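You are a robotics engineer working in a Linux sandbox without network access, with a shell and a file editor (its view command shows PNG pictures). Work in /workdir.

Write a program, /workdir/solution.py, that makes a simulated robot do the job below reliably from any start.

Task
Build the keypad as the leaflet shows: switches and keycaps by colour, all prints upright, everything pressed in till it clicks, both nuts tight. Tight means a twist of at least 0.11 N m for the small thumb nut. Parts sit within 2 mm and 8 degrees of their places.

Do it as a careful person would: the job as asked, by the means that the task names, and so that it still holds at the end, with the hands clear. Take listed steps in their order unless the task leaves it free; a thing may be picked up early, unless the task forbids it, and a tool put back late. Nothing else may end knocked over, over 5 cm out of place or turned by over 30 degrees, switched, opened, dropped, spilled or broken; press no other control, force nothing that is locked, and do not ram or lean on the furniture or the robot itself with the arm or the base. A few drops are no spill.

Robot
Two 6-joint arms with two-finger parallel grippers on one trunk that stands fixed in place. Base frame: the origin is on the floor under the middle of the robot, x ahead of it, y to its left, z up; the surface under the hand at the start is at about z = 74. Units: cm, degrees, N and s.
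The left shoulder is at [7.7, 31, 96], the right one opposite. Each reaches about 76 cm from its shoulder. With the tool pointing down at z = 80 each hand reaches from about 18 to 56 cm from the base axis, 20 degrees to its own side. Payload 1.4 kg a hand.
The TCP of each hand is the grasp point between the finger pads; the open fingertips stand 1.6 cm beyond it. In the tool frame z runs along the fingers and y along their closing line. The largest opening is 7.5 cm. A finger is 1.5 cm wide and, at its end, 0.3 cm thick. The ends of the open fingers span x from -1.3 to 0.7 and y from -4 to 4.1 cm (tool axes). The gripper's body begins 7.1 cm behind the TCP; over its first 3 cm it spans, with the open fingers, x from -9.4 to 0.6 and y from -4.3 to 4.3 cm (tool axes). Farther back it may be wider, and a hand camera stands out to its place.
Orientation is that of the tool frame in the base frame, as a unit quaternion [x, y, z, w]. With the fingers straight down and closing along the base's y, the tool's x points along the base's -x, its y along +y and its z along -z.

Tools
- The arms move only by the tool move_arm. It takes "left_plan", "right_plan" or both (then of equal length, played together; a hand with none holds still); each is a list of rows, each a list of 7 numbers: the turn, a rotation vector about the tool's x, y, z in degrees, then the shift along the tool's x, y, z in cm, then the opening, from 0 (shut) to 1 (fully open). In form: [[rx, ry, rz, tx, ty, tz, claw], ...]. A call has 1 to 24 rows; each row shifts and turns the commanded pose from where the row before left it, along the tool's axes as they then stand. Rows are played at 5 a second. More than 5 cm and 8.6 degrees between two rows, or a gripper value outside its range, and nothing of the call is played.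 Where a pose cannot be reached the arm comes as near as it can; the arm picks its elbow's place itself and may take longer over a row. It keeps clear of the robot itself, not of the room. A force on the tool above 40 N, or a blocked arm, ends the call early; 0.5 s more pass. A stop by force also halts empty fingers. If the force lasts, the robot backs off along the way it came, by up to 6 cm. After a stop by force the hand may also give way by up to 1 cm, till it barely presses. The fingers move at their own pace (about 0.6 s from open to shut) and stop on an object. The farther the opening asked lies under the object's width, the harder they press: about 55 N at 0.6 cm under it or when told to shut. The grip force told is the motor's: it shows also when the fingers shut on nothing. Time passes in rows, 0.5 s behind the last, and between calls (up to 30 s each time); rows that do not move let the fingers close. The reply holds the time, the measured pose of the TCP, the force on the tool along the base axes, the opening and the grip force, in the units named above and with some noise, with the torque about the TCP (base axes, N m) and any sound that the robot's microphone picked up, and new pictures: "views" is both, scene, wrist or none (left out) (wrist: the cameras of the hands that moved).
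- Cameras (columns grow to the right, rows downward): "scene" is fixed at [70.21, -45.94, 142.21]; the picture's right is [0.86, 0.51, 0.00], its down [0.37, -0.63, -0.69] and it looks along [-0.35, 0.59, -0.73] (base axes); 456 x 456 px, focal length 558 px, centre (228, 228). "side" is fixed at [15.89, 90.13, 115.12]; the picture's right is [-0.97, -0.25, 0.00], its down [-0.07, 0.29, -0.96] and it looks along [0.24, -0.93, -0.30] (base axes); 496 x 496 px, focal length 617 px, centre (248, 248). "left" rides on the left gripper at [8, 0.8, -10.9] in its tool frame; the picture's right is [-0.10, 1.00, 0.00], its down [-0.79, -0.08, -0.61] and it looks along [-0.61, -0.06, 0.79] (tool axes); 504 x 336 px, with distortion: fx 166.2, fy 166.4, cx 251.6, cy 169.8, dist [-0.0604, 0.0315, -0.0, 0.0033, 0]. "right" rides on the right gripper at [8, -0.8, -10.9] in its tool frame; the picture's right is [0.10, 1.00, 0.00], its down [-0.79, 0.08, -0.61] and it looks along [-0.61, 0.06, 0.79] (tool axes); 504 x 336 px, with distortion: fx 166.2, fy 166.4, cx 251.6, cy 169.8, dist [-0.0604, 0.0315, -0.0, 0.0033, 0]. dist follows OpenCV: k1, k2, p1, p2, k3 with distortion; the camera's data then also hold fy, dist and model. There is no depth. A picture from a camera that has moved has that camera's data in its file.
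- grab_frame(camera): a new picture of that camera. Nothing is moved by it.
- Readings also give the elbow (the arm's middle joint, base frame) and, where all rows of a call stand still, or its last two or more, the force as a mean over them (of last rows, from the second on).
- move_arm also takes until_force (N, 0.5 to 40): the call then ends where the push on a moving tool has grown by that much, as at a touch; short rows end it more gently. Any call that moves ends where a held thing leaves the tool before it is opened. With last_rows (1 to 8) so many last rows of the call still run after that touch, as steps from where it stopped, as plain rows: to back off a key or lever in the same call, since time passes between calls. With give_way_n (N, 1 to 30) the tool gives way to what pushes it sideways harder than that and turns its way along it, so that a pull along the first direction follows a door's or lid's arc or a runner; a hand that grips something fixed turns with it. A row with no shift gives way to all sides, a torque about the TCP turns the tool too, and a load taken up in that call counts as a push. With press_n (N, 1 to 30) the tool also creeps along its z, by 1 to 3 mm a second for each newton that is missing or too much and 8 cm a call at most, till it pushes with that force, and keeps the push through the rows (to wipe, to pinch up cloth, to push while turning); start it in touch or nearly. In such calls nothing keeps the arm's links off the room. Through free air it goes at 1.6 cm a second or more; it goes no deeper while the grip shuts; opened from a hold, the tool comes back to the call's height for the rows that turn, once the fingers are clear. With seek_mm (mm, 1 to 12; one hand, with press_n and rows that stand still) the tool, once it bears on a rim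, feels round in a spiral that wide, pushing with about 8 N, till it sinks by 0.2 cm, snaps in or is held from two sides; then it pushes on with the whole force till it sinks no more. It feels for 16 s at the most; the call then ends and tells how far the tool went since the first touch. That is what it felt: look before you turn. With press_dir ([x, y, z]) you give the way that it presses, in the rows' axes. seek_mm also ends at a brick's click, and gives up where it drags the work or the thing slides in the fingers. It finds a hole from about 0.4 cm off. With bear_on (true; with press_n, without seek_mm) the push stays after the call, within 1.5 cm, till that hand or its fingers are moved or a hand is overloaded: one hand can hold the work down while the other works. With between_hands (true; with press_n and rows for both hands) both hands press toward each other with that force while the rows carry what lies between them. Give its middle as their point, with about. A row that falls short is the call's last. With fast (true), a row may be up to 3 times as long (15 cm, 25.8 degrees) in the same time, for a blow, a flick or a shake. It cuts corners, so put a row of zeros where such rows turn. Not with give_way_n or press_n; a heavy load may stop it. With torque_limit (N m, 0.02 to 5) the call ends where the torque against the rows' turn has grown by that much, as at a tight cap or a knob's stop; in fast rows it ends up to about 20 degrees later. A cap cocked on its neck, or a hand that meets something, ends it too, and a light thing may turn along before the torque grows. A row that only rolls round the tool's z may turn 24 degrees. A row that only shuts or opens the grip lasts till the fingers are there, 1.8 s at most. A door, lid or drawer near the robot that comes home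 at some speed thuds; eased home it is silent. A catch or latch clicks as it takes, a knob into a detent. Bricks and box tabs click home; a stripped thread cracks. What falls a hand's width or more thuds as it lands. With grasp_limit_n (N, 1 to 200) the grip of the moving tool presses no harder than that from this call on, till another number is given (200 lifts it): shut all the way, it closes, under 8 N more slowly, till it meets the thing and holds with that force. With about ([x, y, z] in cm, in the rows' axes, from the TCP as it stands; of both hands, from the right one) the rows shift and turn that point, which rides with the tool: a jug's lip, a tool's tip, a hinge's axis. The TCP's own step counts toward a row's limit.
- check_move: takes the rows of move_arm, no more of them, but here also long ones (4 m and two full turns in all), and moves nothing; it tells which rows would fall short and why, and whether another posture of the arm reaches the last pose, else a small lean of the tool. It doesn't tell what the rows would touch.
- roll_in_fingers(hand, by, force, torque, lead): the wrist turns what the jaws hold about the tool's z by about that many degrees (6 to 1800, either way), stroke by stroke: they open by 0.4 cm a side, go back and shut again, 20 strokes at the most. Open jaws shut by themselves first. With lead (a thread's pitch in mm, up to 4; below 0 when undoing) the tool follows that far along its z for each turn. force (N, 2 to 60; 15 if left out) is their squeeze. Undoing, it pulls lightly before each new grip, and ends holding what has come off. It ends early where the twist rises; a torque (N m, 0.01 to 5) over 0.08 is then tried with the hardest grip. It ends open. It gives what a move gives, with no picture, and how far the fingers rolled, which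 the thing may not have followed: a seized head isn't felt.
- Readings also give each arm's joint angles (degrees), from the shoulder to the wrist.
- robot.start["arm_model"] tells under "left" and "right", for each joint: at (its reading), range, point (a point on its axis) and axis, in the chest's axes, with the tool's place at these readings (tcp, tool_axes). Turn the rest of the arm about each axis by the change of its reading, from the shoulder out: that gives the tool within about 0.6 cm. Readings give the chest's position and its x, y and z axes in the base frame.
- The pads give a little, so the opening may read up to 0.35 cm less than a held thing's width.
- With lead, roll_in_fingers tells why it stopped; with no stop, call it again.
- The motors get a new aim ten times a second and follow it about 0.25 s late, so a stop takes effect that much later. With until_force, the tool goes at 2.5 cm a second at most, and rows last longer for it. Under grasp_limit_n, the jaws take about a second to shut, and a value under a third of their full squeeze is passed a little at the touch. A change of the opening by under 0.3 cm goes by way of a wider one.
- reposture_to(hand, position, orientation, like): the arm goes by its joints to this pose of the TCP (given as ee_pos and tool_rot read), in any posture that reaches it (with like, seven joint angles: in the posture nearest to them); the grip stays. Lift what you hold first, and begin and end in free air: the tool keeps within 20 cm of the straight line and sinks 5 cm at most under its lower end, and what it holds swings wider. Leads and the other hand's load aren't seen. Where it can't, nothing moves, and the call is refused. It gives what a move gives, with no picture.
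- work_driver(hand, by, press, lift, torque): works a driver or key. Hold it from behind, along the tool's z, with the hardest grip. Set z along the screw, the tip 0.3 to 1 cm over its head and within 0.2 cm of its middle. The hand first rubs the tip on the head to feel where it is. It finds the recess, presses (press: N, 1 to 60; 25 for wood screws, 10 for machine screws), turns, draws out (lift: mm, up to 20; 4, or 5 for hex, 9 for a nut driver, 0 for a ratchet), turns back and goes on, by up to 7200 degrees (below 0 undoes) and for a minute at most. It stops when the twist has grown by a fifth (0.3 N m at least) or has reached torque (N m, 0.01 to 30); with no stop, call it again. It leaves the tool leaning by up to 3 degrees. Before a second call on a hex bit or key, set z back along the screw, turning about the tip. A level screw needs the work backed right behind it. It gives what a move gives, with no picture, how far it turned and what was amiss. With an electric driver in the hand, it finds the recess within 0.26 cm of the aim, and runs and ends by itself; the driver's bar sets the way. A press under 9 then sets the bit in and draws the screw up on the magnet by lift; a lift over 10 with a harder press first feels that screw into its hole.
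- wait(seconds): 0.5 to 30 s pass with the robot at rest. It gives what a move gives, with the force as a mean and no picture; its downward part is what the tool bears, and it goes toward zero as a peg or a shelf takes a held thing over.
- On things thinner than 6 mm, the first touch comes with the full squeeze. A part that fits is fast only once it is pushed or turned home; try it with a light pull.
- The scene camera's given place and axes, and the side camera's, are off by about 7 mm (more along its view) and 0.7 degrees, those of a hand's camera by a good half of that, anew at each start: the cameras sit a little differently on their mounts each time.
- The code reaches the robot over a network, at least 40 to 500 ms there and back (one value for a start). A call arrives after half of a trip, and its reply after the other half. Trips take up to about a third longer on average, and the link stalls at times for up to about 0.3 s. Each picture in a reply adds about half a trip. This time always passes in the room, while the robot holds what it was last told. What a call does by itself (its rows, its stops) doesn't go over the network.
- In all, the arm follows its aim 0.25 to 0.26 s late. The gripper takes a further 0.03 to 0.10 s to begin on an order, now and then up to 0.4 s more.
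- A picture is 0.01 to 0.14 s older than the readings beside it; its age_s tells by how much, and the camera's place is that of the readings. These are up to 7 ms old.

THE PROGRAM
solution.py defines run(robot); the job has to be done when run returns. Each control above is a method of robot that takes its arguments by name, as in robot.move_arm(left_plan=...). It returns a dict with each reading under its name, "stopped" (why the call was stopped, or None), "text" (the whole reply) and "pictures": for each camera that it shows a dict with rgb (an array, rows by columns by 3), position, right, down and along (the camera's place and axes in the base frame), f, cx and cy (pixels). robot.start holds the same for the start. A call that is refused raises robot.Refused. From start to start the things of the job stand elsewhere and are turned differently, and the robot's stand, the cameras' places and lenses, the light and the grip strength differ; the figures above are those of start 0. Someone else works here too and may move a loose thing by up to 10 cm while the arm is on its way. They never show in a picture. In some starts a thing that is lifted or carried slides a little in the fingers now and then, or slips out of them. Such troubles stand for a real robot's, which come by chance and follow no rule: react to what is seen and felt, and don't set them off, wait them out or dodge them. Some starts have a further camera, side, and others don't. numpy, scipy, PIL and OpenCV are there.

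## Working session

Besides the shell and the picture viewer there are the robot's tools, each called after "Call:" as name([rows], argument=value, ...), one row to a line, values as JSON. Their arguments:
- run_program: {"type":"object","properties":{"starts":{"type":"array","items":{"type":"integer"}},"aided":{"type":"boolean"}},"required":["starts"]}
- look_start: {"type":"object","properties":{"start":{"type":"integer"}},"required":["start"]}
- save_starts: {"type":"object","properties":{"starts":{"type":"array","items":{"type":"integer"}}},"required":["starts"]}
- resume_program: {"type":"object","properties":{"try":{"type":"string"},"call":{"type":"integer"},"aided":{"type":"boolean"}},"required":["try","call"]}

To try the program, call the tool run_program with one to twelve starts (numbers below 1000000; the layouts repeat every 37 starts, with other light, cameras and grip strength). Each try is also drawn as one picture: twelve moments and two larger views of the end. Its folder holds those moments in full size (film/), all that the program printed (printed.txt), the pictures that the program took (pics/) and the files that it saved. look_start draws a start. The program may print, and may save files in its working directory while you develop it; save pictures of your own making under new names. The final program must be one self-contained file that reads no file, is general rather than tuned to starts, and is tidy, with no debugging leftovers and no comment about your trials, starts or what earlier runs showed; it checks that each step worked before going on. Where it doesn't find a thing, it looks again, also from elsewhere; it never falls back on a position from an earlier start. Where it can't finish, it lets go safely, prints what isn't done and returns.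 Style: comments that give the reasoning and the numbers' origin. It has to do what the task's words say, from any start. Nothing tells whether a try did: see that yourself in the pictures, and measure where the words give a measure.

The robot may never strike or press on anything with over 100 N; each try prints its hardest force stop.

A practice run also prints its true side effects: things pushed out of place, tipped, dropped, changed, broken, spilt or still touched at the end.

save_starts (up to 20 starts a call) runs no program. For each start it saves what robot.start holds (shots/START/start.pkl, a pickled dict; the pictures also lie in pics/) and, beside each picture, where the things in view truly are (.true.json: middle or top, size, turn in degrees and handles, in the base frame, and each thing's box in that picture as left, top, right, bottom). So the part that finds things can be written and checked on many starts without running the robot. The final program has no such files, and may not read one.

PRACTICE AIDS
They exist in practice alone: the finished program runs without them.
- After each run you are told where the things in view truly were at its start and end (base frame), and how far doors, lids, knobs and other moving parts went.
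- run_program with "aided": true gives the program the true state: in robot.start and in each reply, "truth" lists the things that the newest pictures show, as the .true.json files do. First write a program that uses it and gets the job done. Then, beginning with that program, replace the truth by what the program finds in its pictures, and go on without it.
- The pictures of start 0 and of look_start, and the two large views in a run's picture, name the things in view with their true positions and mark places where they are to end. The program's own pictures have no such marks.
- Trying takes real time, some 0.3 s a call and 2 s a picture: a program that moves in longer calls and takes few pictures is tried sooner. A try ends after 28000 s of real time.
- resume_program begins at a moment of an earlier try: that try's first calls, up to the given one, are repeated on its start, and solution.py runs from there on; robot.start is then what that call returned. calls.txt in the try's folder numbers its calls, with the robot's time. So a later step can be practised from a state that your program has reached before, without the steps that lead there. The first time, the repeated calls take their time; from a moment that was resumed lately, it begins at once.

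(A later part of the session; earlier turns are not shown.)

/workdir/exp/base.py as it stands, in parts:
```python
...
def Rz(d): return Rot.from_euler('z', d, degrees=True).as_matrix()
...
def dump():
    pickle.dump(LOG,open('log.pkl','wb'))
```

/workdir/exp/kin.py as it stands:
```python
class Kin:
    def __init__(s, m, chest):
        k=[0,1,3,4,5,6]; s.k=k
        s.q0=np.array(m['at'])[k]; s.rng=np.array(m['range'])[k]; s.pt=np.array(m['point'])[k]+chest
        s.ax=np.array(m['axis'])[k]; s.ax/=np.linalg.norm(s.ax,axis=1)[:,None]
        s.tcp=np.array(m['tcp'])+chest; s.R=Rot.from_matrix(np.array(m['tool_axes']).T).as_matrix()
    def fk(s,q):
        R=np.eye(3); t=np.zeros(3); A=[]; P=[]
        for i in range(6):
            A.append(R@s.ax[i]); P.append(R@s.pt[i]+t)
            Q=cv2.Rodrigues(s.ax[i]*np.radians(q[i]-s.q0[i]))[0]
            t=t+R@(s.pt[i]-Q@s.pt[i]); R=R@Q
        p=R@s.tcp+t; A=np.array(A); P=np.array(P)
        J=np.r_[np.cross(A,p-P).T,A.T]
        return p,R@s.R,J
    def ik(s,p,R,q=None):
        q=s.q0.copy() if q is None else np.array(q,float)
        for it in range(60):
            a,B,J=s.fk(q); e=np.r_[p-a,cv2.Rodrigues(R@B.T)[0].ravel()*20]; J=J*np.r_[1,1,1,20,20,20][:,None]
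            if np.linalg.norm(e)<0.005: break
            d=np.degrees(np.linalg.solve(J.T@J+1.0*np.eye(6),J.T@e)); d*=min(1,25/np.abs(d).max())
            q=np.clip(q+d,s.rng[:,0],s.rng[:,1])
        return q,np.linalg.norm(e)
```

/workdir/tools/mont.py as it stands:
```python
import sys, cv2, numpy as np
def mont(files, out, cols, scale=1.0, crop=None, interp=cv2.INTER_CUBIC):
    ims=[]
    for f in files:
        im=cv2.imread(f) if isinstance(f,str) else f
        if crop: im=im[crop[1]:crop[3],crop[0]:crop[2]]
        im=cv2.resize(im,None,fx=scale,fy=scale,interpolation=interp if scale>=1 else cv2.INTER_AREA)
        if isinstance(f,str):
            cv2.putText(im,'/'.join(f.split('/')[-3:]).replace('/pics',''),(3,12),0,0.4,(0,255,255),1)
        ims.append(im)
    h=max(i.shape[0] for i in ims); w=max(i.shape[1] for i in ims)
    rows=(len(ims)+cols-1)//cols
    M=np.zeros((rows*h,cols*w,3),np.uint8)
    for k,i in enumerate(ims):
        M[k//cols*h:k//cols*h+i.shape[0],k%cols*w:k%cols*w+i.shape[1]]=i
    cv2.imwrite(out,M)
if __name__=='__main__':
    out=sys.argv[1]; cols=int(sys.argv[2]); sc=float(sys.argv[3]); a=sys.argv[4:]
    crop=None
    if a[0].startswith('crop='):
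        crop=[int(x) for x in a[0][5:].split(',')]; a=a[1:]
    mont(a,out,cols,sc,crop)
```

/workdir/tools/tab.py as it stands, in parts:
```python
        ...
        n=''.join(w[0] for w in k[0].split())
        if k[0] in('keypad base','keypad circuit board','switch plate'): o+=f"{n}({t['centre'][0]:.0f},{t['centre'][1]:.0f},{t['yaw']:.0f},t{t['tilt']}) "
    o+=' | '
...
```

```bash
cd /workdir; cat > tools/common.py <<'E'
exec(open('/workdir/exp/base.py').read()); exec(open('/workdir/exp/kin.py').read())
import sys,glob,json
sys.path.insert(0,'/workdir/tools')
from mont import mont
from scipy.optimize import least_squares
from scipy import ndimage as ndi
def projc(c,pic):
    x=c[:,0]/c[:,2]; y=c[:,1]/c[:,2]
    if 'dist' in pic:
        k1,k2,p1,p2,k3=pic['dist']; r=x*x+y*y; g=1+k1*r+k2*r*r
        x,y=x*g+2*p1*x*y+p2*(r+2*x*x),y*g+p1*(r+2*y*y)+2*p2*x*y
    return np.c_[pic['f']*x+pic['cx'],pic.get('fy',pic['f'])*y+pic['cy']]
def proj(P,pic,R,p): return projc((np.atleast_2d(P)-p)@R,pic)
def campose(pic): return Rot.from_matrix(np.c_[pic['right'],pic['down'],pic['along']]).as_matrix(),np.array(pic['position'])
E
cat > tools/c3.py <<'E'
exec(open('tools/common.py').read())
ims=[]
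for run in ['006_start0','006_start15','006_start8']:
    L=pickle.load(open(f'runs/{run}/log.pkl','rb'))
    T=L[0]['rep']['truth']
    print({k:v for k,v in L[0]['rep']['pictures']['left'].items() if k in('f','fy','cx','cy','dist')})
    E=[e for e in L if e['tag']=='cal']
    for e in (E[1],E[8],E[26]):
        pic=e['rep']['pictures'][e['arm']]; R,p=campose(pic); im=pic['rgb'][:,:,::-1].copy()
        for t in T:
            c=(np.array(t['centre'])-p)@R
            if c[2]>3:
                u=projc(c[None],pic)[0]
                if abs(u).max()<600: cv2.circle(im,(int(u[0]),int(u[1])),2,(255,0,255),-1)
        ims.append(im)
mont(ims,'v/a.png',3,1)
E
python3 tools/c3.py
```

```text
{'f': 166.2, 'cx': 251.6, 'cy': 169.8, 'fy': 166.4, 'dist': array([-0.06,  0.03, -0.  ,  0.  ,  0.  ])}
{'f': 166.2, 'cx': 251.6, 'cy': 169.8, 'fy': 166.4, 'dist': array([-0.06,  0.03, -0.  ,  0.  ,  0.  ])}
{'f': 166.2, 'cx': 251.6, 'cy': 169.8, 'fy': 166.4, 'dist': array([-0.06,  0.03, -0.  ,  0.  ,  0.  ])}
```

View /workdir/v/a.png

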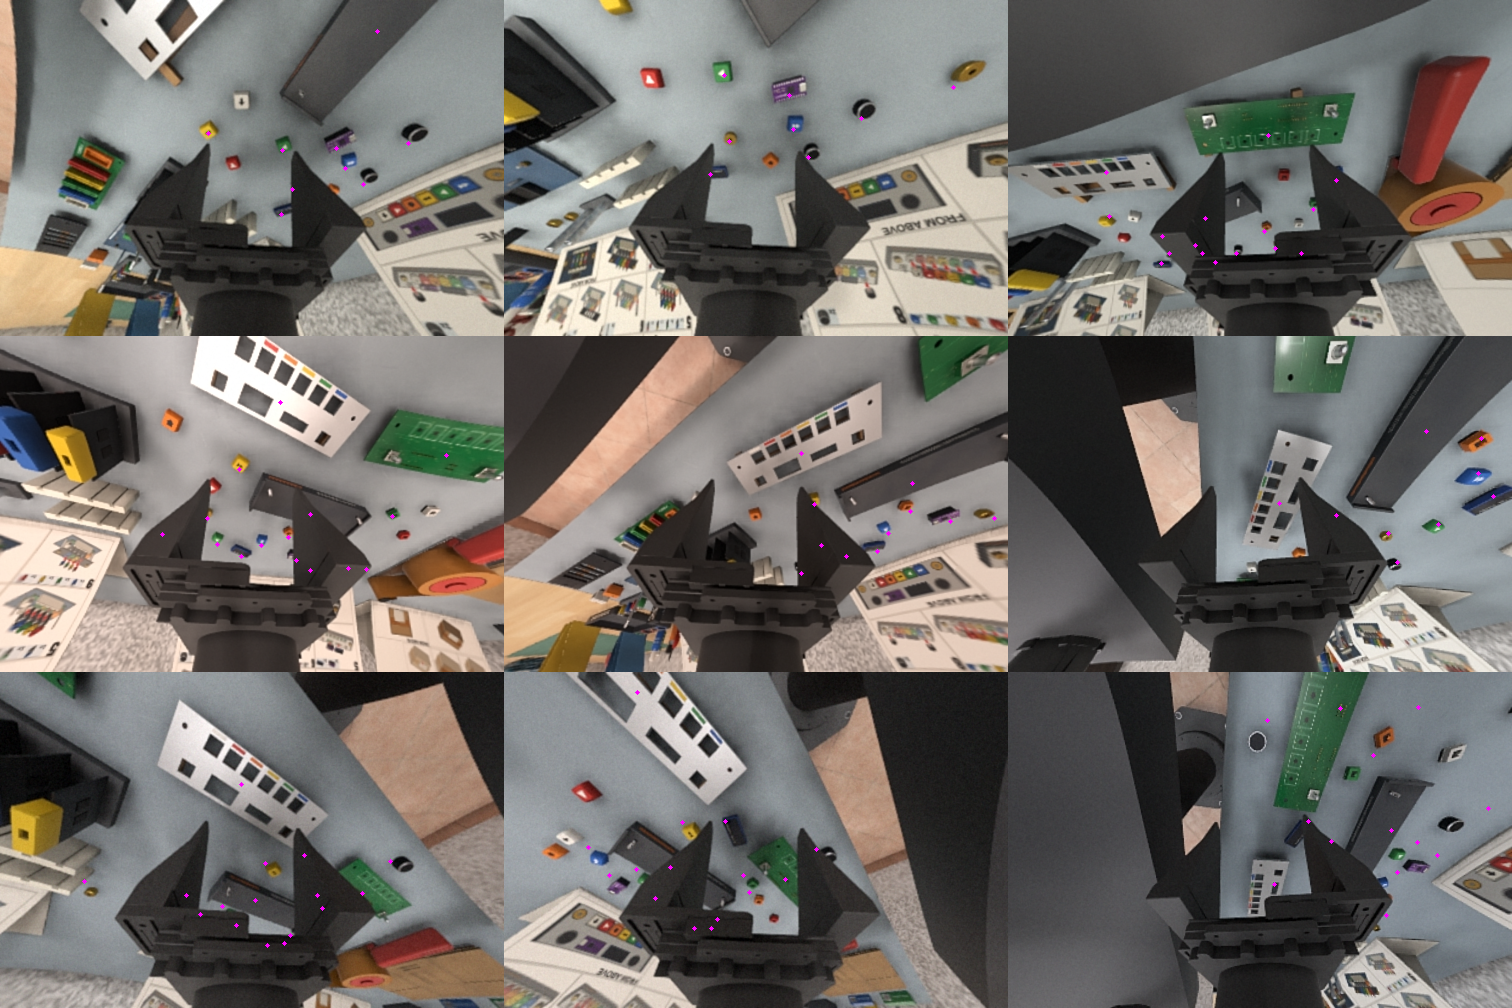

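```bash
cd /workdir; cat > tools/c4.py <<'E'
exec(open('tools/common.py').read())
def blobs(pic):
    im=cv2.GaussianBlur(pic['rgb'].astype(np.float32),(0,0),0.7)
    bg=np.median(im[:150].reshape(-1,3),0); g=im/bg
    ch=(g.max(2)-g.min(2))/(g.max(2)+0.15)
    m=(ch>0.3).astype(np.uint8); m=ndi.binary_fill_holes(cv2.morphologyEx(m,cv2.MORPH_CLOSE,np.ones((3,3)))).astype(np.uint8)
    n,lab,st,c=cv2.connectedComponentsWithStats(m)
    out=[]
    for i in range(1,n):
        x,y,w,h,a=st[i]
        if a<25 or a>1200 or x==0 or y==0 or x+w==504 or y+h==336 or a<0.45*w*h: continue
        col=g[lab==i].mean(0); hue=cv2.cvtColor((col/col.max()).astype(np.float32)[None,None],cv2.COLOR_RGB2HSV)[0,0,0]
        out.append((c[i][0],c[i][1],hue,a))
    return np.array(out).reshape(-1,4)
HUE={'blue':215,'green':135,'yellow':47,'orange':22,'small':38,'purple':285}
res=[]
for run in ['006_start0','006_start15','006_start8','006_start29']:
    L=pickle.load(open(f'runs/{run}/log.pkl','rb'))
    T=[t for t in L[0]['rep']['truth'] if t['name'].split()[0] in HUE and 'display' not in t['name']]
    P=np.array([t['centre'] for t in T]); H=np.array([HUE[t['name'].split()[0]] for t in T])
    prev={}
    for k,e in enumerate(L):
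        if e['tag']!='cal': continue
        n=e['arm']; pic=e['rep']['pictures'][n]; R,p=campose(pic); tcp=np.array(e['rep'][n+'_ee_pos'])
        B=blobs(pic)
        if len(B)<4: continue
        ok=np.abs((H[:,None]-B[None,:,2]+180)%360-180)<22
        def pose(x):
            Q=cv2.Rodrigues(np.radians(x[:3]))[0]; return Q@R,Q@(p-tcp)+tcp+x[3:]
        def dist(x):
            R2,p2=pose(x); c=(P-p2)@R2; u=projc(c,pic); u[(c[:,2]<3)|(np.abs(c[:,0])>1.7*c[:,2])]=1e4
            D=np.linalg.norm(u[:,None]-B[None,:,:2],axis=2); D[~ok]=1e3; return u,D
        best=None; rng=np.random.default_rng(0)
        for it in range(150):
            x=np.r_[rng.normal(0,2.5,3),rng.normal(0,0.3,3)]
            u,D=dist(x); s=np.minimum(D.min(1),20).sum()
            if best is None or s<best[0]: best=(s,x)
        x=best[1]
        for th in(16,10,6,3,2.0):
            u,D=dist(x); j=D.argmin(1); i=np.where(D.min(1)<th)[0]
            if len(i)<3: break
            x=least_squares(lambda x:np.r_[(proj(P[i],pic,*pose(x))-B[j[i],:2]).ravel(),x[:3]/10,x[3:]/2],x,loss='soft_l1').x
        u,D=dist(x); i=D.min(1)<2.0
        if i.sum()>=5:
            Tt=Rot.from_quat(e['rep'][n+'_tool_rot']).as_matrix()
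            if run!='006_start29': print(run[4:],n[0],i.sum(),'%.1f'%D.min(1)[i].mean(),'w',x[:3].round(1),x[3:].round(1),'tool',(Tt.T@x[:3]).round(1),(Tt.T@x[3:]).round(1),np.array(e['rep'][n+'_joint angles']).round()[[0,1,3,4,5,6]])
            res.append((run,k,n,x))
pickle.dump(res,open('v/poses.pkl','wb'))
E
python3 tools/c4.py
```

```text
start0 r 5 0.5 w [-1.2 -2.5 -3.2] [0.1 0.2 0.3] tool [ 1.4 -2.4  3.1] [-0.1  0.2 -0.3] [47. 38. 73. 68. 90. 42.]
start0 r 5 0.6 w [-0.9 -0.1 -3.2] [-0.1  0.1  0.6] tool [1.2 1.  2.9] [-0.1  0.1 -0.6] [ 26.  41.  72.  55.  91. -30.]
start0 r 5 0.2 w [-1.1 -1.6 -3.1] [-0.1 -0.4  0.7] tool [0.5 1.8 3.1] [ 0.3  0.3 -0.7] [ 54.  16. 123.  42.  90. -77.]
start0 r 7 0.7 w [-0.3 -1.3 -2.7] [ 0.1 -0.3  0.4] tool [ 1.4 -0.1  2.7] [ 0.3 -0.2 -0.4] [ 63.  33.  82.  66.  90. -12.]
start0 r 5 0.6 w [-1.7  4.  -2.8] [ 0.8 -0.   1.7] tool [-2.4  3.6  2.8] [-0.4 -0.7 -1.7] [ 39.  30. 100.  49.  90. -19.]
start0 r 5 0.6 w [-0.9 -1.4 -3. ] [ 0.1 -0.1  0.3] tool [ 1.5 -0.9  2.9] [-0.1 -0.1 -0.3] [44. 35. 93. 49. 90. 16.]
start0 r 5 0.3 w [-1.2 -0.6 -3. ] [ 0.1 -0.1  0.5] tool [0.9 1.  3. ] [ 0.  -0.1 -0.5] [ 53.  59.  46.  74.  90. -23.]
start0 r 6 0.6 w [-2.  -2.9 -2.7] [ 0.1 -0.   0.1] tool [-0.2 -3.5  2.7] [-0.1  0.  -0.1] [40. 69. 35. 76. 90. 78.]
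start0 r 5 0.5 w [-0.6 -1.2 -3.1] [-0.1 -0.2  0.4] tool [ 0.  -2.3  2.4] [-0.1 -0.  -0.5] [ 27.  28. 104.  25.  88.  67.]
start0 r 7 0.6 w [-0.9 -1.  -3.2] [ 0.3 -0.2  0.3] tool [ 0.6 -1.2  3.1] [-0.4 -0.1 -0.3] [29. 45. 76. 58. 90. 44.]
start0 r 6 0.9 w [-0.6 -0.4 -2.9] [ 0.  -0.4  0.8] tool [0.4 0.6 2.9] [ 0.4  0.  -0.8] [ 48.  28. 105.  47.  90. -46.]
start0 r 6 0.4 w [-0.3 -0.3 -2.5] [ 0.4 -0.1  0.1] tool [ 0.3 -0.4  2.5] [-0.4 -0.  -0.1] [26. 48. 63. 68. 90. 35.]
start0 l 6 0.5 w [ 2.2 -3.  -0.7] [ 0.1 -0.7 -0.3] tool [-3.6 -1.1  0.8] [-0.5 -0.5  0.3] [42. 45. 68. 66. 90.  5.]
start0 l 6 0.5 w [ 1.8 -3.6 -0.8] [-0.4 -0.6 -0.1] tool [-3.8 -1.1  0.8] [-0.2 -0.7  0.1] [ 31.  57.  58.  65.  90. -17.]
start0 l 5 0.5 w [ 2.4 -2.1 -0.8] [ 0.8 -0.4 -0.5] tool [-1.2 -3.   0.8] [-0.5 -0.7  0.5] [40. 51. 70. 60. 90. 67.]
start0 l 7 0.4 w [ 2.5 -3.4 -0.4] [ 0.8 -0.4 -0.1] tool [ 0.4 -4.2  0.7] [-0.4 -0.8  0.2] [ 42.  -0. 123.  52.  89.  84.]
start0 l 5 0.5 w [ 4.5 -2.  -0.9] [ 0.6 -0.2 -0.2] tool [-0.5 -4.9  0.9] [-0.1 -0.6  0.2] [ 15.  30. 106.  44.  90.  76.]
start0 l 7 0.5 w [ 2.8 -2.2 -0.6] [ 0.8 -0.2 -0.2] tool [-0.5 -3.5  0.6] [-0.4 -0.7  0.2] [30. 30. 96. 53. 90. 74.]
start0 l 7 0.6 w [ 3.  -1.9 -0.6] [ 0.5 -0.4 -0.1] tool [-1.8 -3.   1.2] [-0.2 -0.5  0.2] [ 22.  29. 104.  38.  90.  48.]
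start0 l 6 0.5 w [ 2.7 -2.7 -0.7] [-0.3 -0.6 -0. ] tool [-3.6  1.3  0.8] [-0.4 -0.5  0. ] [ 33.  57.  54.  69.  90. -33.]
start0 l 5 0.5 w [ 2.9 -1.5 -0.9] [ 0.6 -0.6 -0.4] tool [-2.2 -2.4  0.9] [-0.3 -0.7  0.4] [24. 64. 36. 80. 90. 45.]
start0 l 5 0.6 w [ 1.3 -3.4  0.6] [-0.9 -0.1  0. ] tool [-3.5  0.7  0.5] [ 0.  -0.9 -0.3] [ 32.  30.  84.  44.  92. -48.]
start0 l 6 0.7 w [ 2.6 -1.7 -0.7] [-0.2 -0.5  0.2] tool [-2.4  2.1  0.7] [-0.4 -0.3 -0.2] [ 32.  40.  86.  54.  90. -42.]
start0 l 7 0.5 w [ 2.6 -2.3 -0.1] [ 0.1 -0.6  0.1] tool [-3.  -1.3  1.2] [-0.3 -0.6  0. ] [ 20.  21. 118.  22.  90.   2.]
start0 l 6 1.0 w [ 2.7 -2.2 -0.7] [-0.1 -0.5  0.1] tool [-3.   1.7  0.7] [-0.5 -0.3 -0.1] [ 42.  33.  96.  51.  90. -28.]
start0 l 8 0.7 w [ 2.5 -2.5 -1.2] [ 0.5 -0.6 -0.3] tool [-1.3 -3.3  1.2] [-0.2 -0.7  0.3] [33. 49. 62. 69. 90. 58.]
start15 r 6 0.3 w [-0.2 -2.7  0.6] [0.2 0.1 0.2] tool [ 0.7 -2.6 -0.6] [-0.2  0.1 -0.2] [19. 23. 93. 64. 90.  9.]
start15 r 6 0.6 w [ 0.  -3.2  0.5] [0.1 0.1 0.3] tool [ 0.7 -3.1 -0.5] [-0.1  0.1 -0.3] [27. 31. 98. 50. 90. 13.]
start15 r 6 0.5 w [-0.1 -3.3  0.5] [-0.1  0.7  0.4] tool [ 3.  -1.3 -0.6] [-0.6  0.4 -0.4] [ 27.  56.  60.  64.  90. -38.]
start15 r 6 0.4 w [-0.4 -2.1  0.8] [0.1 0.7 0.4] tool [ 2.1  0.1 -0.8] [-0.7  0.  -0.4] [ 26.  60.  47.  72.  90. -56.]
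start15 r 5 0.7 w [-0.3 -3.6  0.6] [ 0.1  0.8 -0.3] tool [ 2.5 -2.6 -0.6] [-0.6  0.6  0.3] [41. 21. 97. 62. 90.  2.]
start15 r 7 0.6 w [-0.3 -1.9  0.5] [0.1 0.1 0.3] tool [-0.5 -1.8 -0.8] [-0.1  0.2 -0.2] [27. 49. 72. 47. 89. 47.]
start15 r 5 0.3 w [ 1.1 -1.   0.8] [0.3 0.5 0.6] tool [ 1.1 -1.  -0.8] [-0.4 -0.4 -0.6] [ 48.  48.  63.  69.  90. -46.]
start15 r 6 0.5 w [ 0.4 -1.1  0.7] [0.3 0.6 0.4] tool [ 0.9 -0.7 -0.7] [-0.6 -0.2 -0.4] [ 35.  66.  39.  74.  90. -40.]
start15 r 6 0.8 w [ 0.2 -2.6  0.4] [0.2 0.2 0.2] tool [ 0.9 -2.4 -0.6] [-0.3  0.1 -0.2] [35. 56. 58. 54. 90.  7.]
start15 r 6 0.4 w [-0.3 -5.   0.7] [-0.6  0.7  0. ] tool [ 4.  -3.  -0.7] [-0.2  0.9 -0. ] [ 28.  46.  57.  77.  90. -21.]
start15 r 5 0.7 w [ 0.7 -3.7  0.3] [-0.1  0.5  0.2] tool [ 3.4 -1.7 -0.3] [-0.4  0.2 -0.2] [ 31.  40.  92.  49.  90. -42.]
start15 r 6 0.5 w [-0.4 -1.9  1. ] [-0.1  0.5  0.6] tool [ 1.5  1.2 -0.9] [-0.5 -0.2 -0.6] [ 25.  37.  95.  49.  90. -94.]
start15 r 6 0.8 w [-0.3 -4.2  0.7] [-0.4  0.7  0.2] tool [ 3.9 -1.7 -0.8] [-0.5  0.7 -0.2] [ 23.  35.  83.  59.  90. -41.]
start15 r 5 0.6 w [-1.4 -2.6  0.5] [0.1 0.2 0.3] tool [ 0.7 -2.9 -0.5] [-0.1  0.3 -0.3] [15. 64. 44. 71. 90. 29.]
start15 r 5 0.5 w [-0.3 -4.7  0.9] [-0.3 -0.3 -0.3] tool [-3.2 -3.5 -0.9] [-0.1 -0.4  0.3] [14. 25. 99. 56. 90. 60.]
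start15 r 5 0.2 w [-0.3 -1.1  0.5] [0.1 0.5 0.5] tool [ 0.9  0.7 -0.6] [-0.5 -0.4 -0.5] [ 32.  40.  84.  51.  91. -84.]
start15 r 5 0.8 w [-1.6 -2.8  0.8] [0.  0.1 0.1] tool [-0.7 -3.1 -0.8] [ 0.1  0.1 -0.1] [26. 48. 78. 56. 90. 68.]
start15 r 7 0.3 w [-0.3 -2.7  0.4] [ 0.2 -0.1  0.1] tool [-1.1 -2.5 -0.4] [-0.2  0.1 -0.1] [ 30.  13. 110.  57.  90.  60.]
start15 l 5 0.4 w [ 0.3 -1.1  1.7] [-0.1  0.3 -0.2] tool [ 0.4 -1.1 -1.7] [-0.1  0.3  0.2] [50. 37. 70. 73. 90. 85.]
start15 l 5 0.5 w [ 0.5 -1.   1.4] [-0.1 -0.3 -0.1] tool [-0.6  0.9 -1.5] [-0.3  0.   0.1] [ 52.  66.  43.  72.  90. -66.]
start15 l 5 0.7 w [ 1.7 -2.6  4.4] [-1.2 -1.3  0.5] tool [-2.5  1.8 -4.5] [-1.4 -1.2 -0.5] [ 42.  42.  81.  57.  90. -51.]
start15 l 5 0.4 w [ 0.9 -1.3  1.7] [ 0.1 -0.3  0. ] tool [-2.   0.2 -1.2] [-0.2 -0.1  0. ] [ 50.  55.  50.  60.  90. -10.]
start15 l 9 0.5 w [ 0.3 -0.7  1.6] [0.3 0.1 0.4] tool [-0.4 -0.7 -1.6] [-0.3  0.2 -0.4] [24. 46. 57. 76. 90. 15.]
start15 l 5 0.2 w [-1.4  0.1  1.3] [ 0.1 -0.2  0.4] tool [-0.4 -1.3 -1.2] [-0.2  0.2 -0.4] [ 41.  26. 107.  47.  90. -66.]
start15 l 5 0.5 w [-0.2 -1.9  1.6] [-0.1 -0.3 -0.1] tool [-1.9  0.5 -1.6] [-0.3 -0.   0.1] [ 51.  53.  59.  68.  90. -59.]
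start15 l 7 0.6 w [ 0.1 -0.   1.4] [0.1 0.5 0.2] tool [-0.1 -0.1 -1.4] [-0.5  0.3 -0.2] [33. 65. 43. 72. 90. 80.]
start15 l 6 0.4 w [-0.1 -1.   1.3] [-0.4 -0.4 -0.1] tool [-0.8  0.7 -1.2] [-0.6  0.1  0.1] [ 50.  62.  50.  68.  90. -85.]
start15 l 5 0.1 w [-0.5 -1.   0.8] [0.2 0.5 0.1] tool [ 0.4 -1.  -0.8] [-0.2  0.5 -0.1] [43. 43. 75. 61. 90. 39.]
start15 l 8 0.6 w [-0.1 -0.6  1.4] [0.5 0.5 0.2] tool [ 0.  -0.6 -1.4] [-0.4  0.5 -0.2] [30. 66. 38. 76. 90. 26.]
start15 l 5 0.5 w [-0.1 -0.2  1.4] [-0.1  0.5  0.2] tool [ 0.2 -0.1 -1.4] [-0.3  0.4 -0.2] [47. 30. 94. 57. 90. 86.]
start8 r 6 0.6 w [ 0.3  0.4 -2.3] [ 0.1 -0.6 -0.6] tool [-0.4  0.2  2.3] [ 0.3 -0.6  0.6] [33. 55. 54. 70. 90.  1.]
start8 r 6 0.4 w [-0.5  2.1 -2. ] [ 0.7 -1.2 -1.1] tool [-1.7 -0.6  2.4] [1.4 0.6 0.9] [ 66.  18. 107.  40.  92. -72.]
start8 r 5 1.0 w [-0.3  0.6 -0.4] [ 0.6 -1.7 -0.7] tool [0.6 0.4 0.4] [-1.4 -1.1  0.7] [60. 63. 45. 71. 90. 92.]
start8 r 8 0.6 w [-1.6  1.2 -1.8] [ 0.3 -0.6 -0.4] tool [-1.5  1.3  1.8] [ 0.7 -0.2  0.4] [ 52.  55.  47.  78.  90. -52.]
start8 r 6 0.5 w [-1.8  1.9 -1.7] [ 0.2 -0.8 -0.7] tool [-2.7  0.4  1.6] [0.7 0.6 0.6] [ 50.  44.  83.  39.  92. -84.]
start8 r 9 0.7 w [-0.5  1.3 -1.7] [ 0.3 -0.3 -0.5] tool [0.7 1.2 1.7] [-0.3 -0.3  0.5] [29. 51. 45. 84. 90. 35.]
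start8 r 6 0.6 w [-1.4  1.6 -1.6] [ 0.3 -0.8 -0.4] tool [-1.1  1.8  1.6] [ 0.7 -0.4  0.4] [ 56.  30. 101.  41.  91. -23.]
start8 r 6 0.7 w [-1.3  1.9 -1.9] [ 0.3 -0.7 -0.3] tool [-2.3 -0.3  1.9] [0.7 0.2 0.3] [ 49.  34.  82.  64.  90. -83.]
start8 r 6 0.5 w [-1.4  2.  -1.7] [ 0.4 -0.7 -0.5] tool [-2.4  0.   1.7] [0.9 0.  0.5] [ 54.  54.  50.  77.  90. -69.]
start8 r 5 0.4 w [-2.7  1.8 -2.1] [ 0.  -0.6 -0.1] tool [-2.6  2.3  1.8] [ 0.6  0.2 -0. ] [ 45.  41.  83.  41.  92. -68.]
start8 r 6 0.7 w [-1.1  1.2 -1.7] [ 0.5 -0.6 -0.5] tool [1.5 0.7 1.7] [-0.7 -0.4  0.5] [41. 44. 81. 56. 90. 66.]
start8 r 5 0.4 w [-1.5  1.4 -2.4] [ 0.2 -0.8 -0.3] tool [-1.2  1.7  2.4] [ 0.7 -0.3  0.3] [ 52.  20. 105.  56.  90. -30.]
start8 l 9 0.6 w [4.6 2.  2.1] [0.7 0.7 0.3] tool [-4.9 -0.7 -2.1] [-0.9  0.3 -0.3] [26. 33. 80. 67. 90. 57.]
start8 l 8 0.5 w [2.8 2.2 2.5] [-0.2  0.2  0.3] tool [ 0.3  3.9 -2. ] [ 0.2 -0.  -0.3] [ 15.  22.  97.  50.  91. -45.]
start8 l 5 0.9 w [ 5.  -0.1  2.1] [0.8 1.1 1. ] tool [-1.3  4.8 -2. ] [ 0.9  1.  -1. ] [ 54.  17. 119.  43.  90. -22.]
start8 l 6 0.5 w [5.4 2.6 1.7] [0.4 0.4 1. ] tool [-0.4  6.  -1.7] [ 0.1  0.5 -1. ] [ 23.  19. 124.  37.  90. -38.]
start8 l 5 0.5 w [ 5.9 -0.8  1.6] [ 0.4  0.9 -0.3] tool [-5.3 -2.7 -1.6] [-0.7  0.7  0.3] [39. 45. 78. 56. 90. 58.]
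start8 l 7 0.7 w [4.5 0.8 2. ] [0.2 0.6 0.6] tool [ 1.9  4.2 -2. ] [ 0.6  0.  -0.6] [ 31.   9. 118.  52.  90. -73.]
start8 l 5 0.4 w [3.3 3.  1.4] [0.3 0.3 0.8] tool [ 0.5  4.4 -1.4] [ 0.1  0.4 -0.8] [ 17.  32. 102.  46.  90. -37.]
start8 l 6 0.9 w [4.7 0.3 2.8] [0.5 1.2 0.3] tool [ 0.4  5.1 -2.1] [ 1.1  0.4 -0.4] [ 52.  20. 121.  27.  91. -44.]
start8 l 5 0.3 w [2.8 4.5 1.9] [-0.5  0.2 -0.5] tool [-4.2  3.4 -1.6] [0.4 0.4 0.4] [ 8. 59. 39. 75. 90. 27.]
start8 l 5 0.5 w [ 5.9 -1.   1.6] [ 0.4  1.  -0.2] tool [-4.8 -3.6 -1.6] [-0.8  0.7  0.2] [38. 55. 60. 64. 90. 65.]
start8 l 6 0.4 w [5.8 1.8 1.8] [0.4 0.5 0.7] tool [-2.1  5.8 -1.8] [ 0.2  0.6 -0.7] [ 35.  24. 116.  40.  90. -18.]
start8 l 6 0.2 w [4.3 0.8 1.9] [0.3 0.3 0.3] tool [-2.5  3.6 -1.9] [ 0.   0.4 -0.3] [ 25.   5. 119.  56.  90. -21.]
```

```bash
cd /workdir; cat >> tools/common.py <<'E'
def rod(v): return cv2.Rodrigues(np.asarray(v,float))[0]
def samp(im,u):
    u=np.asarray(u,np.float32); sh=u.shape[:-1]; v=u.reshape(-1,sh[-1],2) if len(sh)>1 else u[None]
    return cv2.remap(im,v[...,0],v[...,1],cv2.INTER_CUBIC,borderMode=cv2.BORDER_REPLICATE).reshape(*sh,-1)
def seg_points(segs,step=0.3,margin=0.15):
    P=[];D=[]
    for a,b in segs:
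        a=np.array(a,float);b=np.array(b,float);l=np.linalg.norm(b-a);d=(b-a)/l
        n=max(1,int((l-2*margin)/step)+1)
        for s in (np.linspace(margin,l-margin,n) if n>1 else [l/2]): P.append(a+s*d);D.append(d)
    return np.array(P),np.array(D)
def rect(cx,cy,w,h,z):
    c=[(cx-w/2,cy-h/2,z),(cx+w/2,cy-h/2,z),(cx+w/2,cy+h/2,z),(cx-w/2,cy+h/2,z)]
    return [(c[i],c[(i+1)%4]) for i in range(4)]
def edgefit(pic,P,D,R,t,ranges=(6,4,3,2,1.5,1.5),vis=None,free=None):
    im=pic['rgb'].astype(np.float32); H,W=im.shape[:2]
    for r in ranges:
        c=P@R.T+t; u=projc(c,pic); tg=projc(c+0.02*D@R.T,pic)-u; tg/=np.linalg.norm(tg,axis=1)[:,None]; n=np.c_[tg[:,1],-tg[:,0]]
        ok=(c[:,2]>2)&(u[:,0]>3)&(u[:,0]<W-4)&(u[:,1]>3)&(u[:,1]<H-4)&~((u[:,1]>138)&(abs(u[:,0]-252)<(u[:,1]-138)*1.0+55))
        if vis is not None: ok&=vis(R,t)
        if ok.sum()<20: return None
        s=np.arange(-r-1,r+1.01,0.5); pr=samp(im,u[:,None]+s[None,:,None]*n[:,None])
        g=np.linalg.norm(pr[:,2:]-pr[:,:-2],axis=2); s=s[1:-1]
        k=(g[:,1:-1]*np.exp(-0.5*(s[1:-1]/r)**2)).argmax(1)+1; i=np.arange(len(k))
        a,b,cc=g[i,k-1],g[i,k],g[i,k+1]; ok&=(b>8)&(b>=a)&(b>=cc)
        d=s[k]+0.25*(a-cc)/np.minimum(a-2*b+cc,-1e-6)
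        J=np.zeros((len(P),6)); q=c-t
        for j in range(6):
            e=np.eye(3)[j%3]*1e-3; J[:,j]=((projc(c+(np.cross(e,q) if j<3 else e),pic)-u)*n).sum(1)/1e-3
        x=np.zeros(6)
        for it in range(5):
            w=ok/(1+((d-J@x)/(0.2*r))**2); x=np.linalg.solve((J.T*w)@J+np.eye(6)*0.1,(J.T*w)@d)
        R=rod(x[:3])@R; t=t+x[3:]
    res=d-J@x
    return R,t,ok,res
def rough():
    out=[]; Ls={}
    for run,k,n,x in pickle.load(open('/workdir/v/poses.pkl','rb')):
        if run not in Ls: Ls[run]=pickle.load(open(f'/workdir/runs/{run}/log.pkl','rb'))
        L=Ls[run]; e=L[k]; pic=e['rep']['pictures'][n]; R,p=campose(pic); tcp=np.array(e['rep'][n+'_ee_pos'])
        Q=rod(np.radians(x[:3])); out.append((run,k,n,pic,Q@R,Q@(p-tcp)+tcp+x[3:],L[0]['rep']['truth']))
    return out
E
cat > tools/c5.py <<'E'
exec(open('tools/common.py').read())
V=rough(); outs=[]
for name,ztop,size in(('switch plate',75.7,(16.8,5.6)),('keypad circuit board',75.36,(16.8,5.6))):
    P,D=seg_points(rect(0,0,*size,0)); acc=0;wsum=0
    X,Y=np.meshgrid(np.arange(-9,9,0.01),np.arange(3.2,-3.2,-0.01)); G=np.c_[X.ravel(),Y.ravel(),0*X.ravel()]
    for run,k,n,pic,R,p,T in V:
        t=[t for t in T if t['name']==name][0]; c=np.array([*t['centre'][:2],ztop]); Ro=R.T@Rz(t['yaw']); to=R.T@(c-p)
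        f=edgefit(pic,P,D,Ro,to,(10,8,6,4,3,2,1.5,1.5))
        if f is None: continue
        Ro,to,ok,res=f; good=(ok&(abs(res)<0.5)).mean()
        eye=-Ro.T@to
        if good<0.7 or eye[2]/np.linalg.norm(eye)<0.8: continue
        print(name,run,k,n,'%.2f %.2f'%(good,np.median(abs(res[ok]))),eye)
        u=projc(G@Ro.T+to,pic).reshape(*X.shape,2); im=samp(pic['rgb'].astype(np.float32),u)
        w=((u[...,1]>1)&(u[...,1]<138)&(u[...,0]>1)&(u[...,0]<502))[...,None]*1.0
        acc=acc+im*w; wsum=wsum+w
    im=np.clip(acc/(wsum+1e-6),0,255).astype(np.uint8)[:,:,::-1].copy()
    cv2.imwrite(f'v/tex_{name.split()[-1]}.png',im)
    for x in range(-9,10): cv2.line(im,(900+100*x,0),(900+100*x,14),(0,255,255)); cv2.putText(im,str(x),(903+100*x,26),0,0.45,(0,255,255))
    for y in range(-3,4): cv2.line(im,(0,320-100*y),(14,320-100*y),(0,255,255)); cv2.putText(im,str(y),(16,324-100*y),0,0.45,(0,255,255))
    outs.append(im)
mont(outs,'v/a.png',1,0.8)
E
python3 tools/c5.py
```

```text
switch plate 006_start0 54 left 0.72 0.13 [-12.9    4.76  21.13]
switch plate 006_start15 4 right 0.91 0.07 [ 7.9   0.05 25.92]
switch plate 006_start15 5 right 0.80 0.07 [ 3.5  -1.13 18.66]
switch plate 006_start15 10 right 0.95 0.08 [ 2.57 -5.13 25.68]
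switch plate 006_start15 19 right 0.80 0.13 [10.74 11.64 22.54]
switch plate 006_start15 25 right 0.89 0.09 [-3.58 -7.47 24.31]
switch plate 006_start15 54 left 0.93 0.08 [-2.96 -6.17 27.13]
switch plate 006_start15 57 left 0.83 0.09 [-13.81   3.49  19.65]
switch plate 006_start15 72 left 0.80 0.14 [-13.64  -4.62  20.04]
switch plate 006_start8 24 right 0.97 0.10 [-9.77  0.31 16.49]
switch plate 006_start29 20 right 0.71 0.14 [ 8.4   3.11 15.21]
keypad circuit board 006_start0 4 right 0.79 0.11 [-16.38  -3.07  24.7 ]
keypad circuit board 006_start15 54 left 0.78 0.10 [16.   -7.05 27.23]
keypad circuit board 006_start8 54 left 0.73 0.09 [12.48  3.9  25.68]
keypad circuit board 006_start8 57 left 0.72 0.13 [-12.07   9.    25.34]
keypad circuit board 006_start8 64 left 0.75 0.11 [-10.56   6.61  18.58]
keypad circuit board 006_start29 10 right 0.70 0.09 [ 6.02 -0.   16.91]
```

View /workdir/v/a.png

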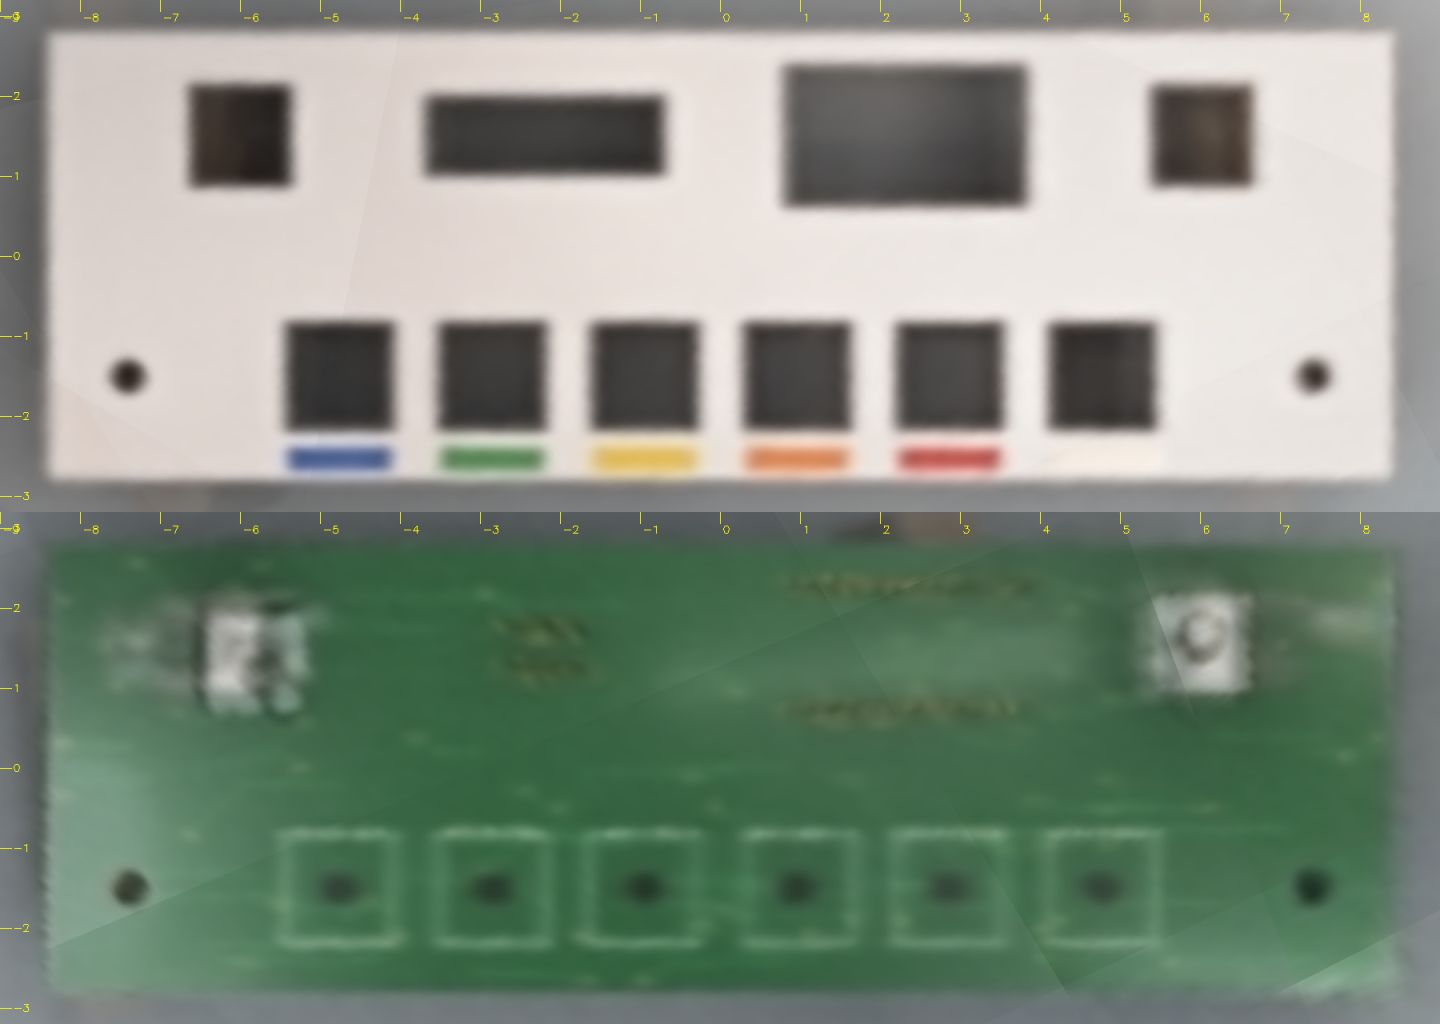

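```bash
cd /workdir
cat > exp/base.py <<'E'
import numpy as np, pickle, time, os, cv2
from scipy.spatial.transform import Rotation as Rot
np.set_printoptions(precision=2, suppress=True, linewidth=160)
DOWN = np.array([[-1.,0,0],[0,1,0],[0,0,-1]])
def rod(v): return cv2.Rodrigues(np.asarray(v,float))[0]
def unrod(R): return Rot.from_matrix(R).as_rotvec()
def Rz(d): return rod([0,0,np.radians(d)])
def Ry(d): return rod([0,np.radians(d),0])
def Rx(d): return rod([np.radians(d),0,0])
LOG=[]; TXT=[]
def say(*a):
    open('log.txt','a').write(' '.join(str(x) for x in a)+'\n')
class Arm:
    def __init__(s, robot, name):
        st=robot.start; s.K=Kin(st['arm_model'][name],np.array(st['chest position'])); s.sg=1 if name=='left' else -1
        s.r=robot; s.n=name; s.take(robot.start); s.sync(); s.claw=min(1,s.w/7.5)
    def sync(s): s.cp=s.p.copy(); s.cR=s.R.copy()
    def take(s, rep):
        s.rep=rep
        s.p=np.array(rep[s.n+'_ee_pos'],float); s.R=Rot.from_quat(rep[s.n+'_tool_rot']).as_matrix()
        s.q=np.array(rep[s.n+'_joint angles'])[s.K.k]; s.F=np.array(rep[s.n+'_wrist_force']); s.w=rep[s.n+'_grip_width']
    def az(s,p): return np.degrees(np.arctan2(p[1]-30*s.sg,p[0]-6))
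    def solve(s,p,R):
        az=s.az(p); yaw=np.degrees(np.arctan2(-R[0,1],R[1,1])); roll=(yaw-az+180)%360-180
        q,r=s.K.ik(np.array(p,float),R,[-s.sg*az,35,85,55,90,np.clip(-s.sg*roll*-1 if s.sg>0 else -roll,-115,115)])
        return q if r<0.02 else None
    def rows(s, p, R, claw, step=4.5, ang=8.3):
        q1=s.solve(p,R); q0=s.K.ik(s.cp,s.cR,s.q)[0]
        if q1 is None: raise RuntimeError(f'unreachable {p}')
        n=int(max(1,np.ceil(np.linalg.norm(p-s.cp)/step)))
        while True:
            Rs=[s.cR]+[s.K.fk(q0+(q1-q0)*i/n)[1] for i in range(1,n)]+[R]
            rv=[np.degrees(unrod(a.T@b)) for a,b in zip(Rs,Rs[1:])]
            if max(np.linalg.norm(v) for v in rv)<ang: break
            n+=1
        return [[float(x) for x in (*v,*(a.T@(p-s.cp)/n),claw)] for v,a in zip(rv,Rs)]
    def go(s, p, R=None, claw=None, views='none', step=4.5, hold=0, tag='', **kw):
        p=np.array(p,float); R=s.cR if R is None else R
        if claw is not None: s.claw=claw
        rows=s.rows(p,R,s.claw,step*(2 if kw.get('fast') else 1),20 if kw.get('fast') else 8.3)+[[0,0,0,0,0,0,s.claw]]*hold
        t=time.time()
        while rows:
            rep=s.r.move_arm(**{s.n+'_plan':rows[:24]}, views=views if len(rows)<=24 else 'none', **kw); rows=rows[24:]
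        s.cp=p; s.cR=R; s.take(rep)
        say(tag,s.n,'cmd',p,'err',s.p-p,'rot',np.degrees(unrod(s.R@R.T)),'F',s.F,'w',s.w,'q',s.q,rep['stopped'],'t',rep['time_s'],'real %.1f'%(time.time()-t))
        if rep['stopped'] or np.linalg.norm(s.p-p)>1.5: s.sync()
        LOG.append(dict(tag=tag,arm=s.n,cp=p,cR=R,rep=rep))
        return rep
def dump():
    pickle.dump(LOG,open('log.pkl','wb'))
E
cat > tools/t1.py <<'E'
exec(open('tools/common.py').read())
class Rb: start=pickle.load(open('shots/0/start.pkl','rb'))
for n in('left','right'):
    a=Arm(Rb,n)
    for yaw in(-60,0,60):
        R=Rz(yaw)@DOWN; print(n,yaw,a.K.ik(np.array([36,a.sg*30,82.]),R))
E
python3 tools/t1.py
```

```text
left -60 (array([  6.79,  21.77, 117.09,  41.14,  90.  , -53.22]), np.float64(0.0022079877062629685))
left 0 (array([  0.02,  25.36, 111.68,  42.96,  90.  ,   0.02]), np.float64(0.0010910642822286026))
left 60 (array([ -6.72,  21.73, 117.14,  41.13,  90.  ,  53.27]), np.float64(0.00053135463022949))
right -60 (array([ -6.79,  21.76, 117.09,  41.16,  90.  ,  53.2 ]), np.float64(3.1588386656072946e-05))
right 0 (array([ -0.04,  25.38, 111.64,  42.98,  90.  ,  -0.04]), np.float64(2.8487431261883606e-05))
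right 60 (array([  6.72,  21.76, 117.09,  41.15,  90.  , -53.29]), np.float64(0.0011006463569760603))
```

```bash
cd /workdir; cat > exp/e3.py <<'E'
def run(robot):
    st=robot.start
    A={n:Arm(robot,n) for n in('left','right')}
    LOG.append(dict(tag='start',rep=st))
    T={}
    for t in st['truth']: T.setdefault(t['name'],[]).append(t)
    b=T['keypad base'][0]; pc=T['keypad circuit board'][0]
    def C(n,i=0): return np.array(T[n][i]['centre'])
    stud=lambda s:np.array(b['centre'])+Rz(b['yaw'])@[s*7.4,-1.5,0.3]
    enc=np.array(pc['centre'])+Rz(pc['yaw'])@[-6,1.5,0]
    A['left'].go([24,46,98],DOWN); A['right'].go([24,-46,98],DOWN)
    jobs={'right':[('cap',C('green keycap')),('ctl',C('purple controller module')),('dis',C('blue display module')),('nut',C('small thumb nut',1)),('knob',C('black knob',1)),('stud',stud(1))],
          'left':[('sw',C('green key switch')),('sw',C('orange key switch')),('enc',enc)]}
    for n,sg in(('right',-1),('left',1)):
        a=A[n]; a.go([32,sg*15,92],DOWN)
        for tag,c in jobs[n]:
            for da,t in((0,0),(-45,38),(0,42),(50,38),(0,20)):
                az=a.az(c)+da; R=Rz(az)@Ry(-t)@DOWN
                z=79 if tag in('stud','enc') else 78
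                cam=np.array([0,0,z])+R@[8,0,-10.9]; h=cam[2]-c[2]; out=Rz(az)@[1,0,0]
                p=np.r_[c[:2],z]-np.r_[cam[:2],0]-out*h*np.tan(np.radians(t+3))
                if a.solve(p,R) is None or p[0]>58 or p[1]<-19 or p[1]>24 or a.solve(p+[0,0,4],R) is None: continue
                a.go(p+[0,0,4],R,fast=True); a.go(p,R,views='wrist',tag=tag); LOG[-1]['c']=c
                a.go(p+[0,0,4],R)
        a.go([30,sg*20,94],DOWN)
        for c in(0,0.2,0.45,0.75,1): a.go(a.cp,claw=c,hold=3,views='wrist',tag='fing')
        a.go([24,sg*46,98],DOWN)
    dump()
E
cat exp/base.py exp/kin.py exp/e3.py > solution.py
```

```text
(no output)
```

Call:
run_program(starts=[0], aided=true)

```text
start 0: the program ran to its end; ended at 179 s after 123 calls; force stops 0; side effects: none; picture: runs/007_start0/film.png
truly, at the start (base frame, cm): keypad base middle [35.6, 3.5, 75.7], turned -77.0 degrees; keypad circuit board middle [23.5, 17.3, 76.2], turned 78.0 degrees; switch plate middle [23.2, -5.3, 75.4], turned -102.0 degrees; small thumb nut middle [50.5, 12.2, 74.5], turned -76.0 degrees; black knob middle [50.2, 3.3, 74.7], turned -159.0 degrees; small thumb nut middle [47.2, -12.4, 74.5], turned -85.0 degrees; black knob middle [53.5, -3.5, 74.7], turned 149.0 degrees; blue display module middle [51.1, -17.5, 74.6], turned -109.0 degrees; purple controller module middle [44.6, -3.9, 74.8], turned 80.0 degrees; blue key switch middle [33.4, 24.7, 74.8], turned -91.0 degrees; blue keycap middle [48.8, -4.4, 74.5], turned -114.0 degrees; green key switch middle [39.0, 21.1, 74.8], turned 74.0 degrees; green keycap middle [40.4, -9.4, 74.5], turned -111.0 degrees; yellow key switch middle [53.9, 17.5, 74.8], turned -115.0 degrees; yellow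 keycap middle [32.1, -14.7, 74.5], turned -105.0 degrees; orange key switch middle [43.0, 11.8, 74.8], turned -71.0 degrees
truly, at the end (base frame, cm): keypad base middle [35.6, 3.5, 75.7], turned -77.0 degrees; keypad circuit board middle [23.5, 17.3, 76.2], turned 78.0 degrees; switch plate middle [23.2, -5.3, 75.4], turned -102.0 degrees; small thumb nut middle [50.5, 12.2, 74.5], turned -76.0 degrees; black knob middle [50.2, 3.3, 74.7], turned -159.0 degrees; small thumb nut middle [47.2, -12.4, 74.5], turned -85.0 degrees; black knob middle [53.5, -3.5, 74.7], turned 149.0 degrees; blue display module middle [51.1, -17.5, 74.6], turned -109.0 degrees; purple controller module middle [44.6, -3.9, 74.8], turned 80.0 degrees; blue key switch middle [33.4, 24.7, 74.8], turned -91.0 degrees; blue keycap middle [48.8, -4.4, 74.5], turned -114.0 degrees; green key switch middle [39.0, 21.1, 74.8], turned 74.0 degrees; green keycap middle [40.4, -9.4, 74.5], turned -111.0 degrees; yellow key switch middle [53.9, 17.5, 74.8], turned -115.0 degrees; yellow keycap middle [32.1, -14.7, 74.5], turned -105.0 degrees; orange key switch middle [43.0, 11.8, 74.8], turned -71.0 degrees
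```

```bash
cd /workdir; cat > tools/c6.py <<'E'
exec(open('tools/common.py').read())
L=pickle.load(open('runs/007_start0/log.pkl','rb'))
rows={}
for e in L:
    if 'c' not in e: continue
    pic=e['rep']['pictures'][e['arm']]; R,p=campose(pic); d=e['c']-p; dist=np.linalg.norm(d); z=d/dist
    x=np.cross(z,[0,0,1.]) if abs(z[2])<0.99 else -R[:,0]; x/=np.linalg.norm(x); y=np.cross(z,x)
    h=2.9; X,Y=np.meshgrid(np.linspace(-h,h,290),np.linspace(-h,h,290))
    G=e['c']+X.reshape(-1,1)*x+Y.reshape(-1,1)*y
    im=samp(pic['rgb'],proj(G,pic,R,p).reshape(290,290,2))[:,:,::-1].copy(); cv2.putText(im,e['tag']+' %.0f'%np.degrees(np.arccos(-z[2])),(3,12),0,0.45,(0,255,255))
    rows.setdefault(e['tag'],[]).append(im)
ims=sum(rows.values(),[]); print(len(ims))
mont(ims[:18],'v/a.png',6,1); mont(ims[18:],'v/b.png',6,1)
E
python3 tools/c6.py
```

```text
35
```

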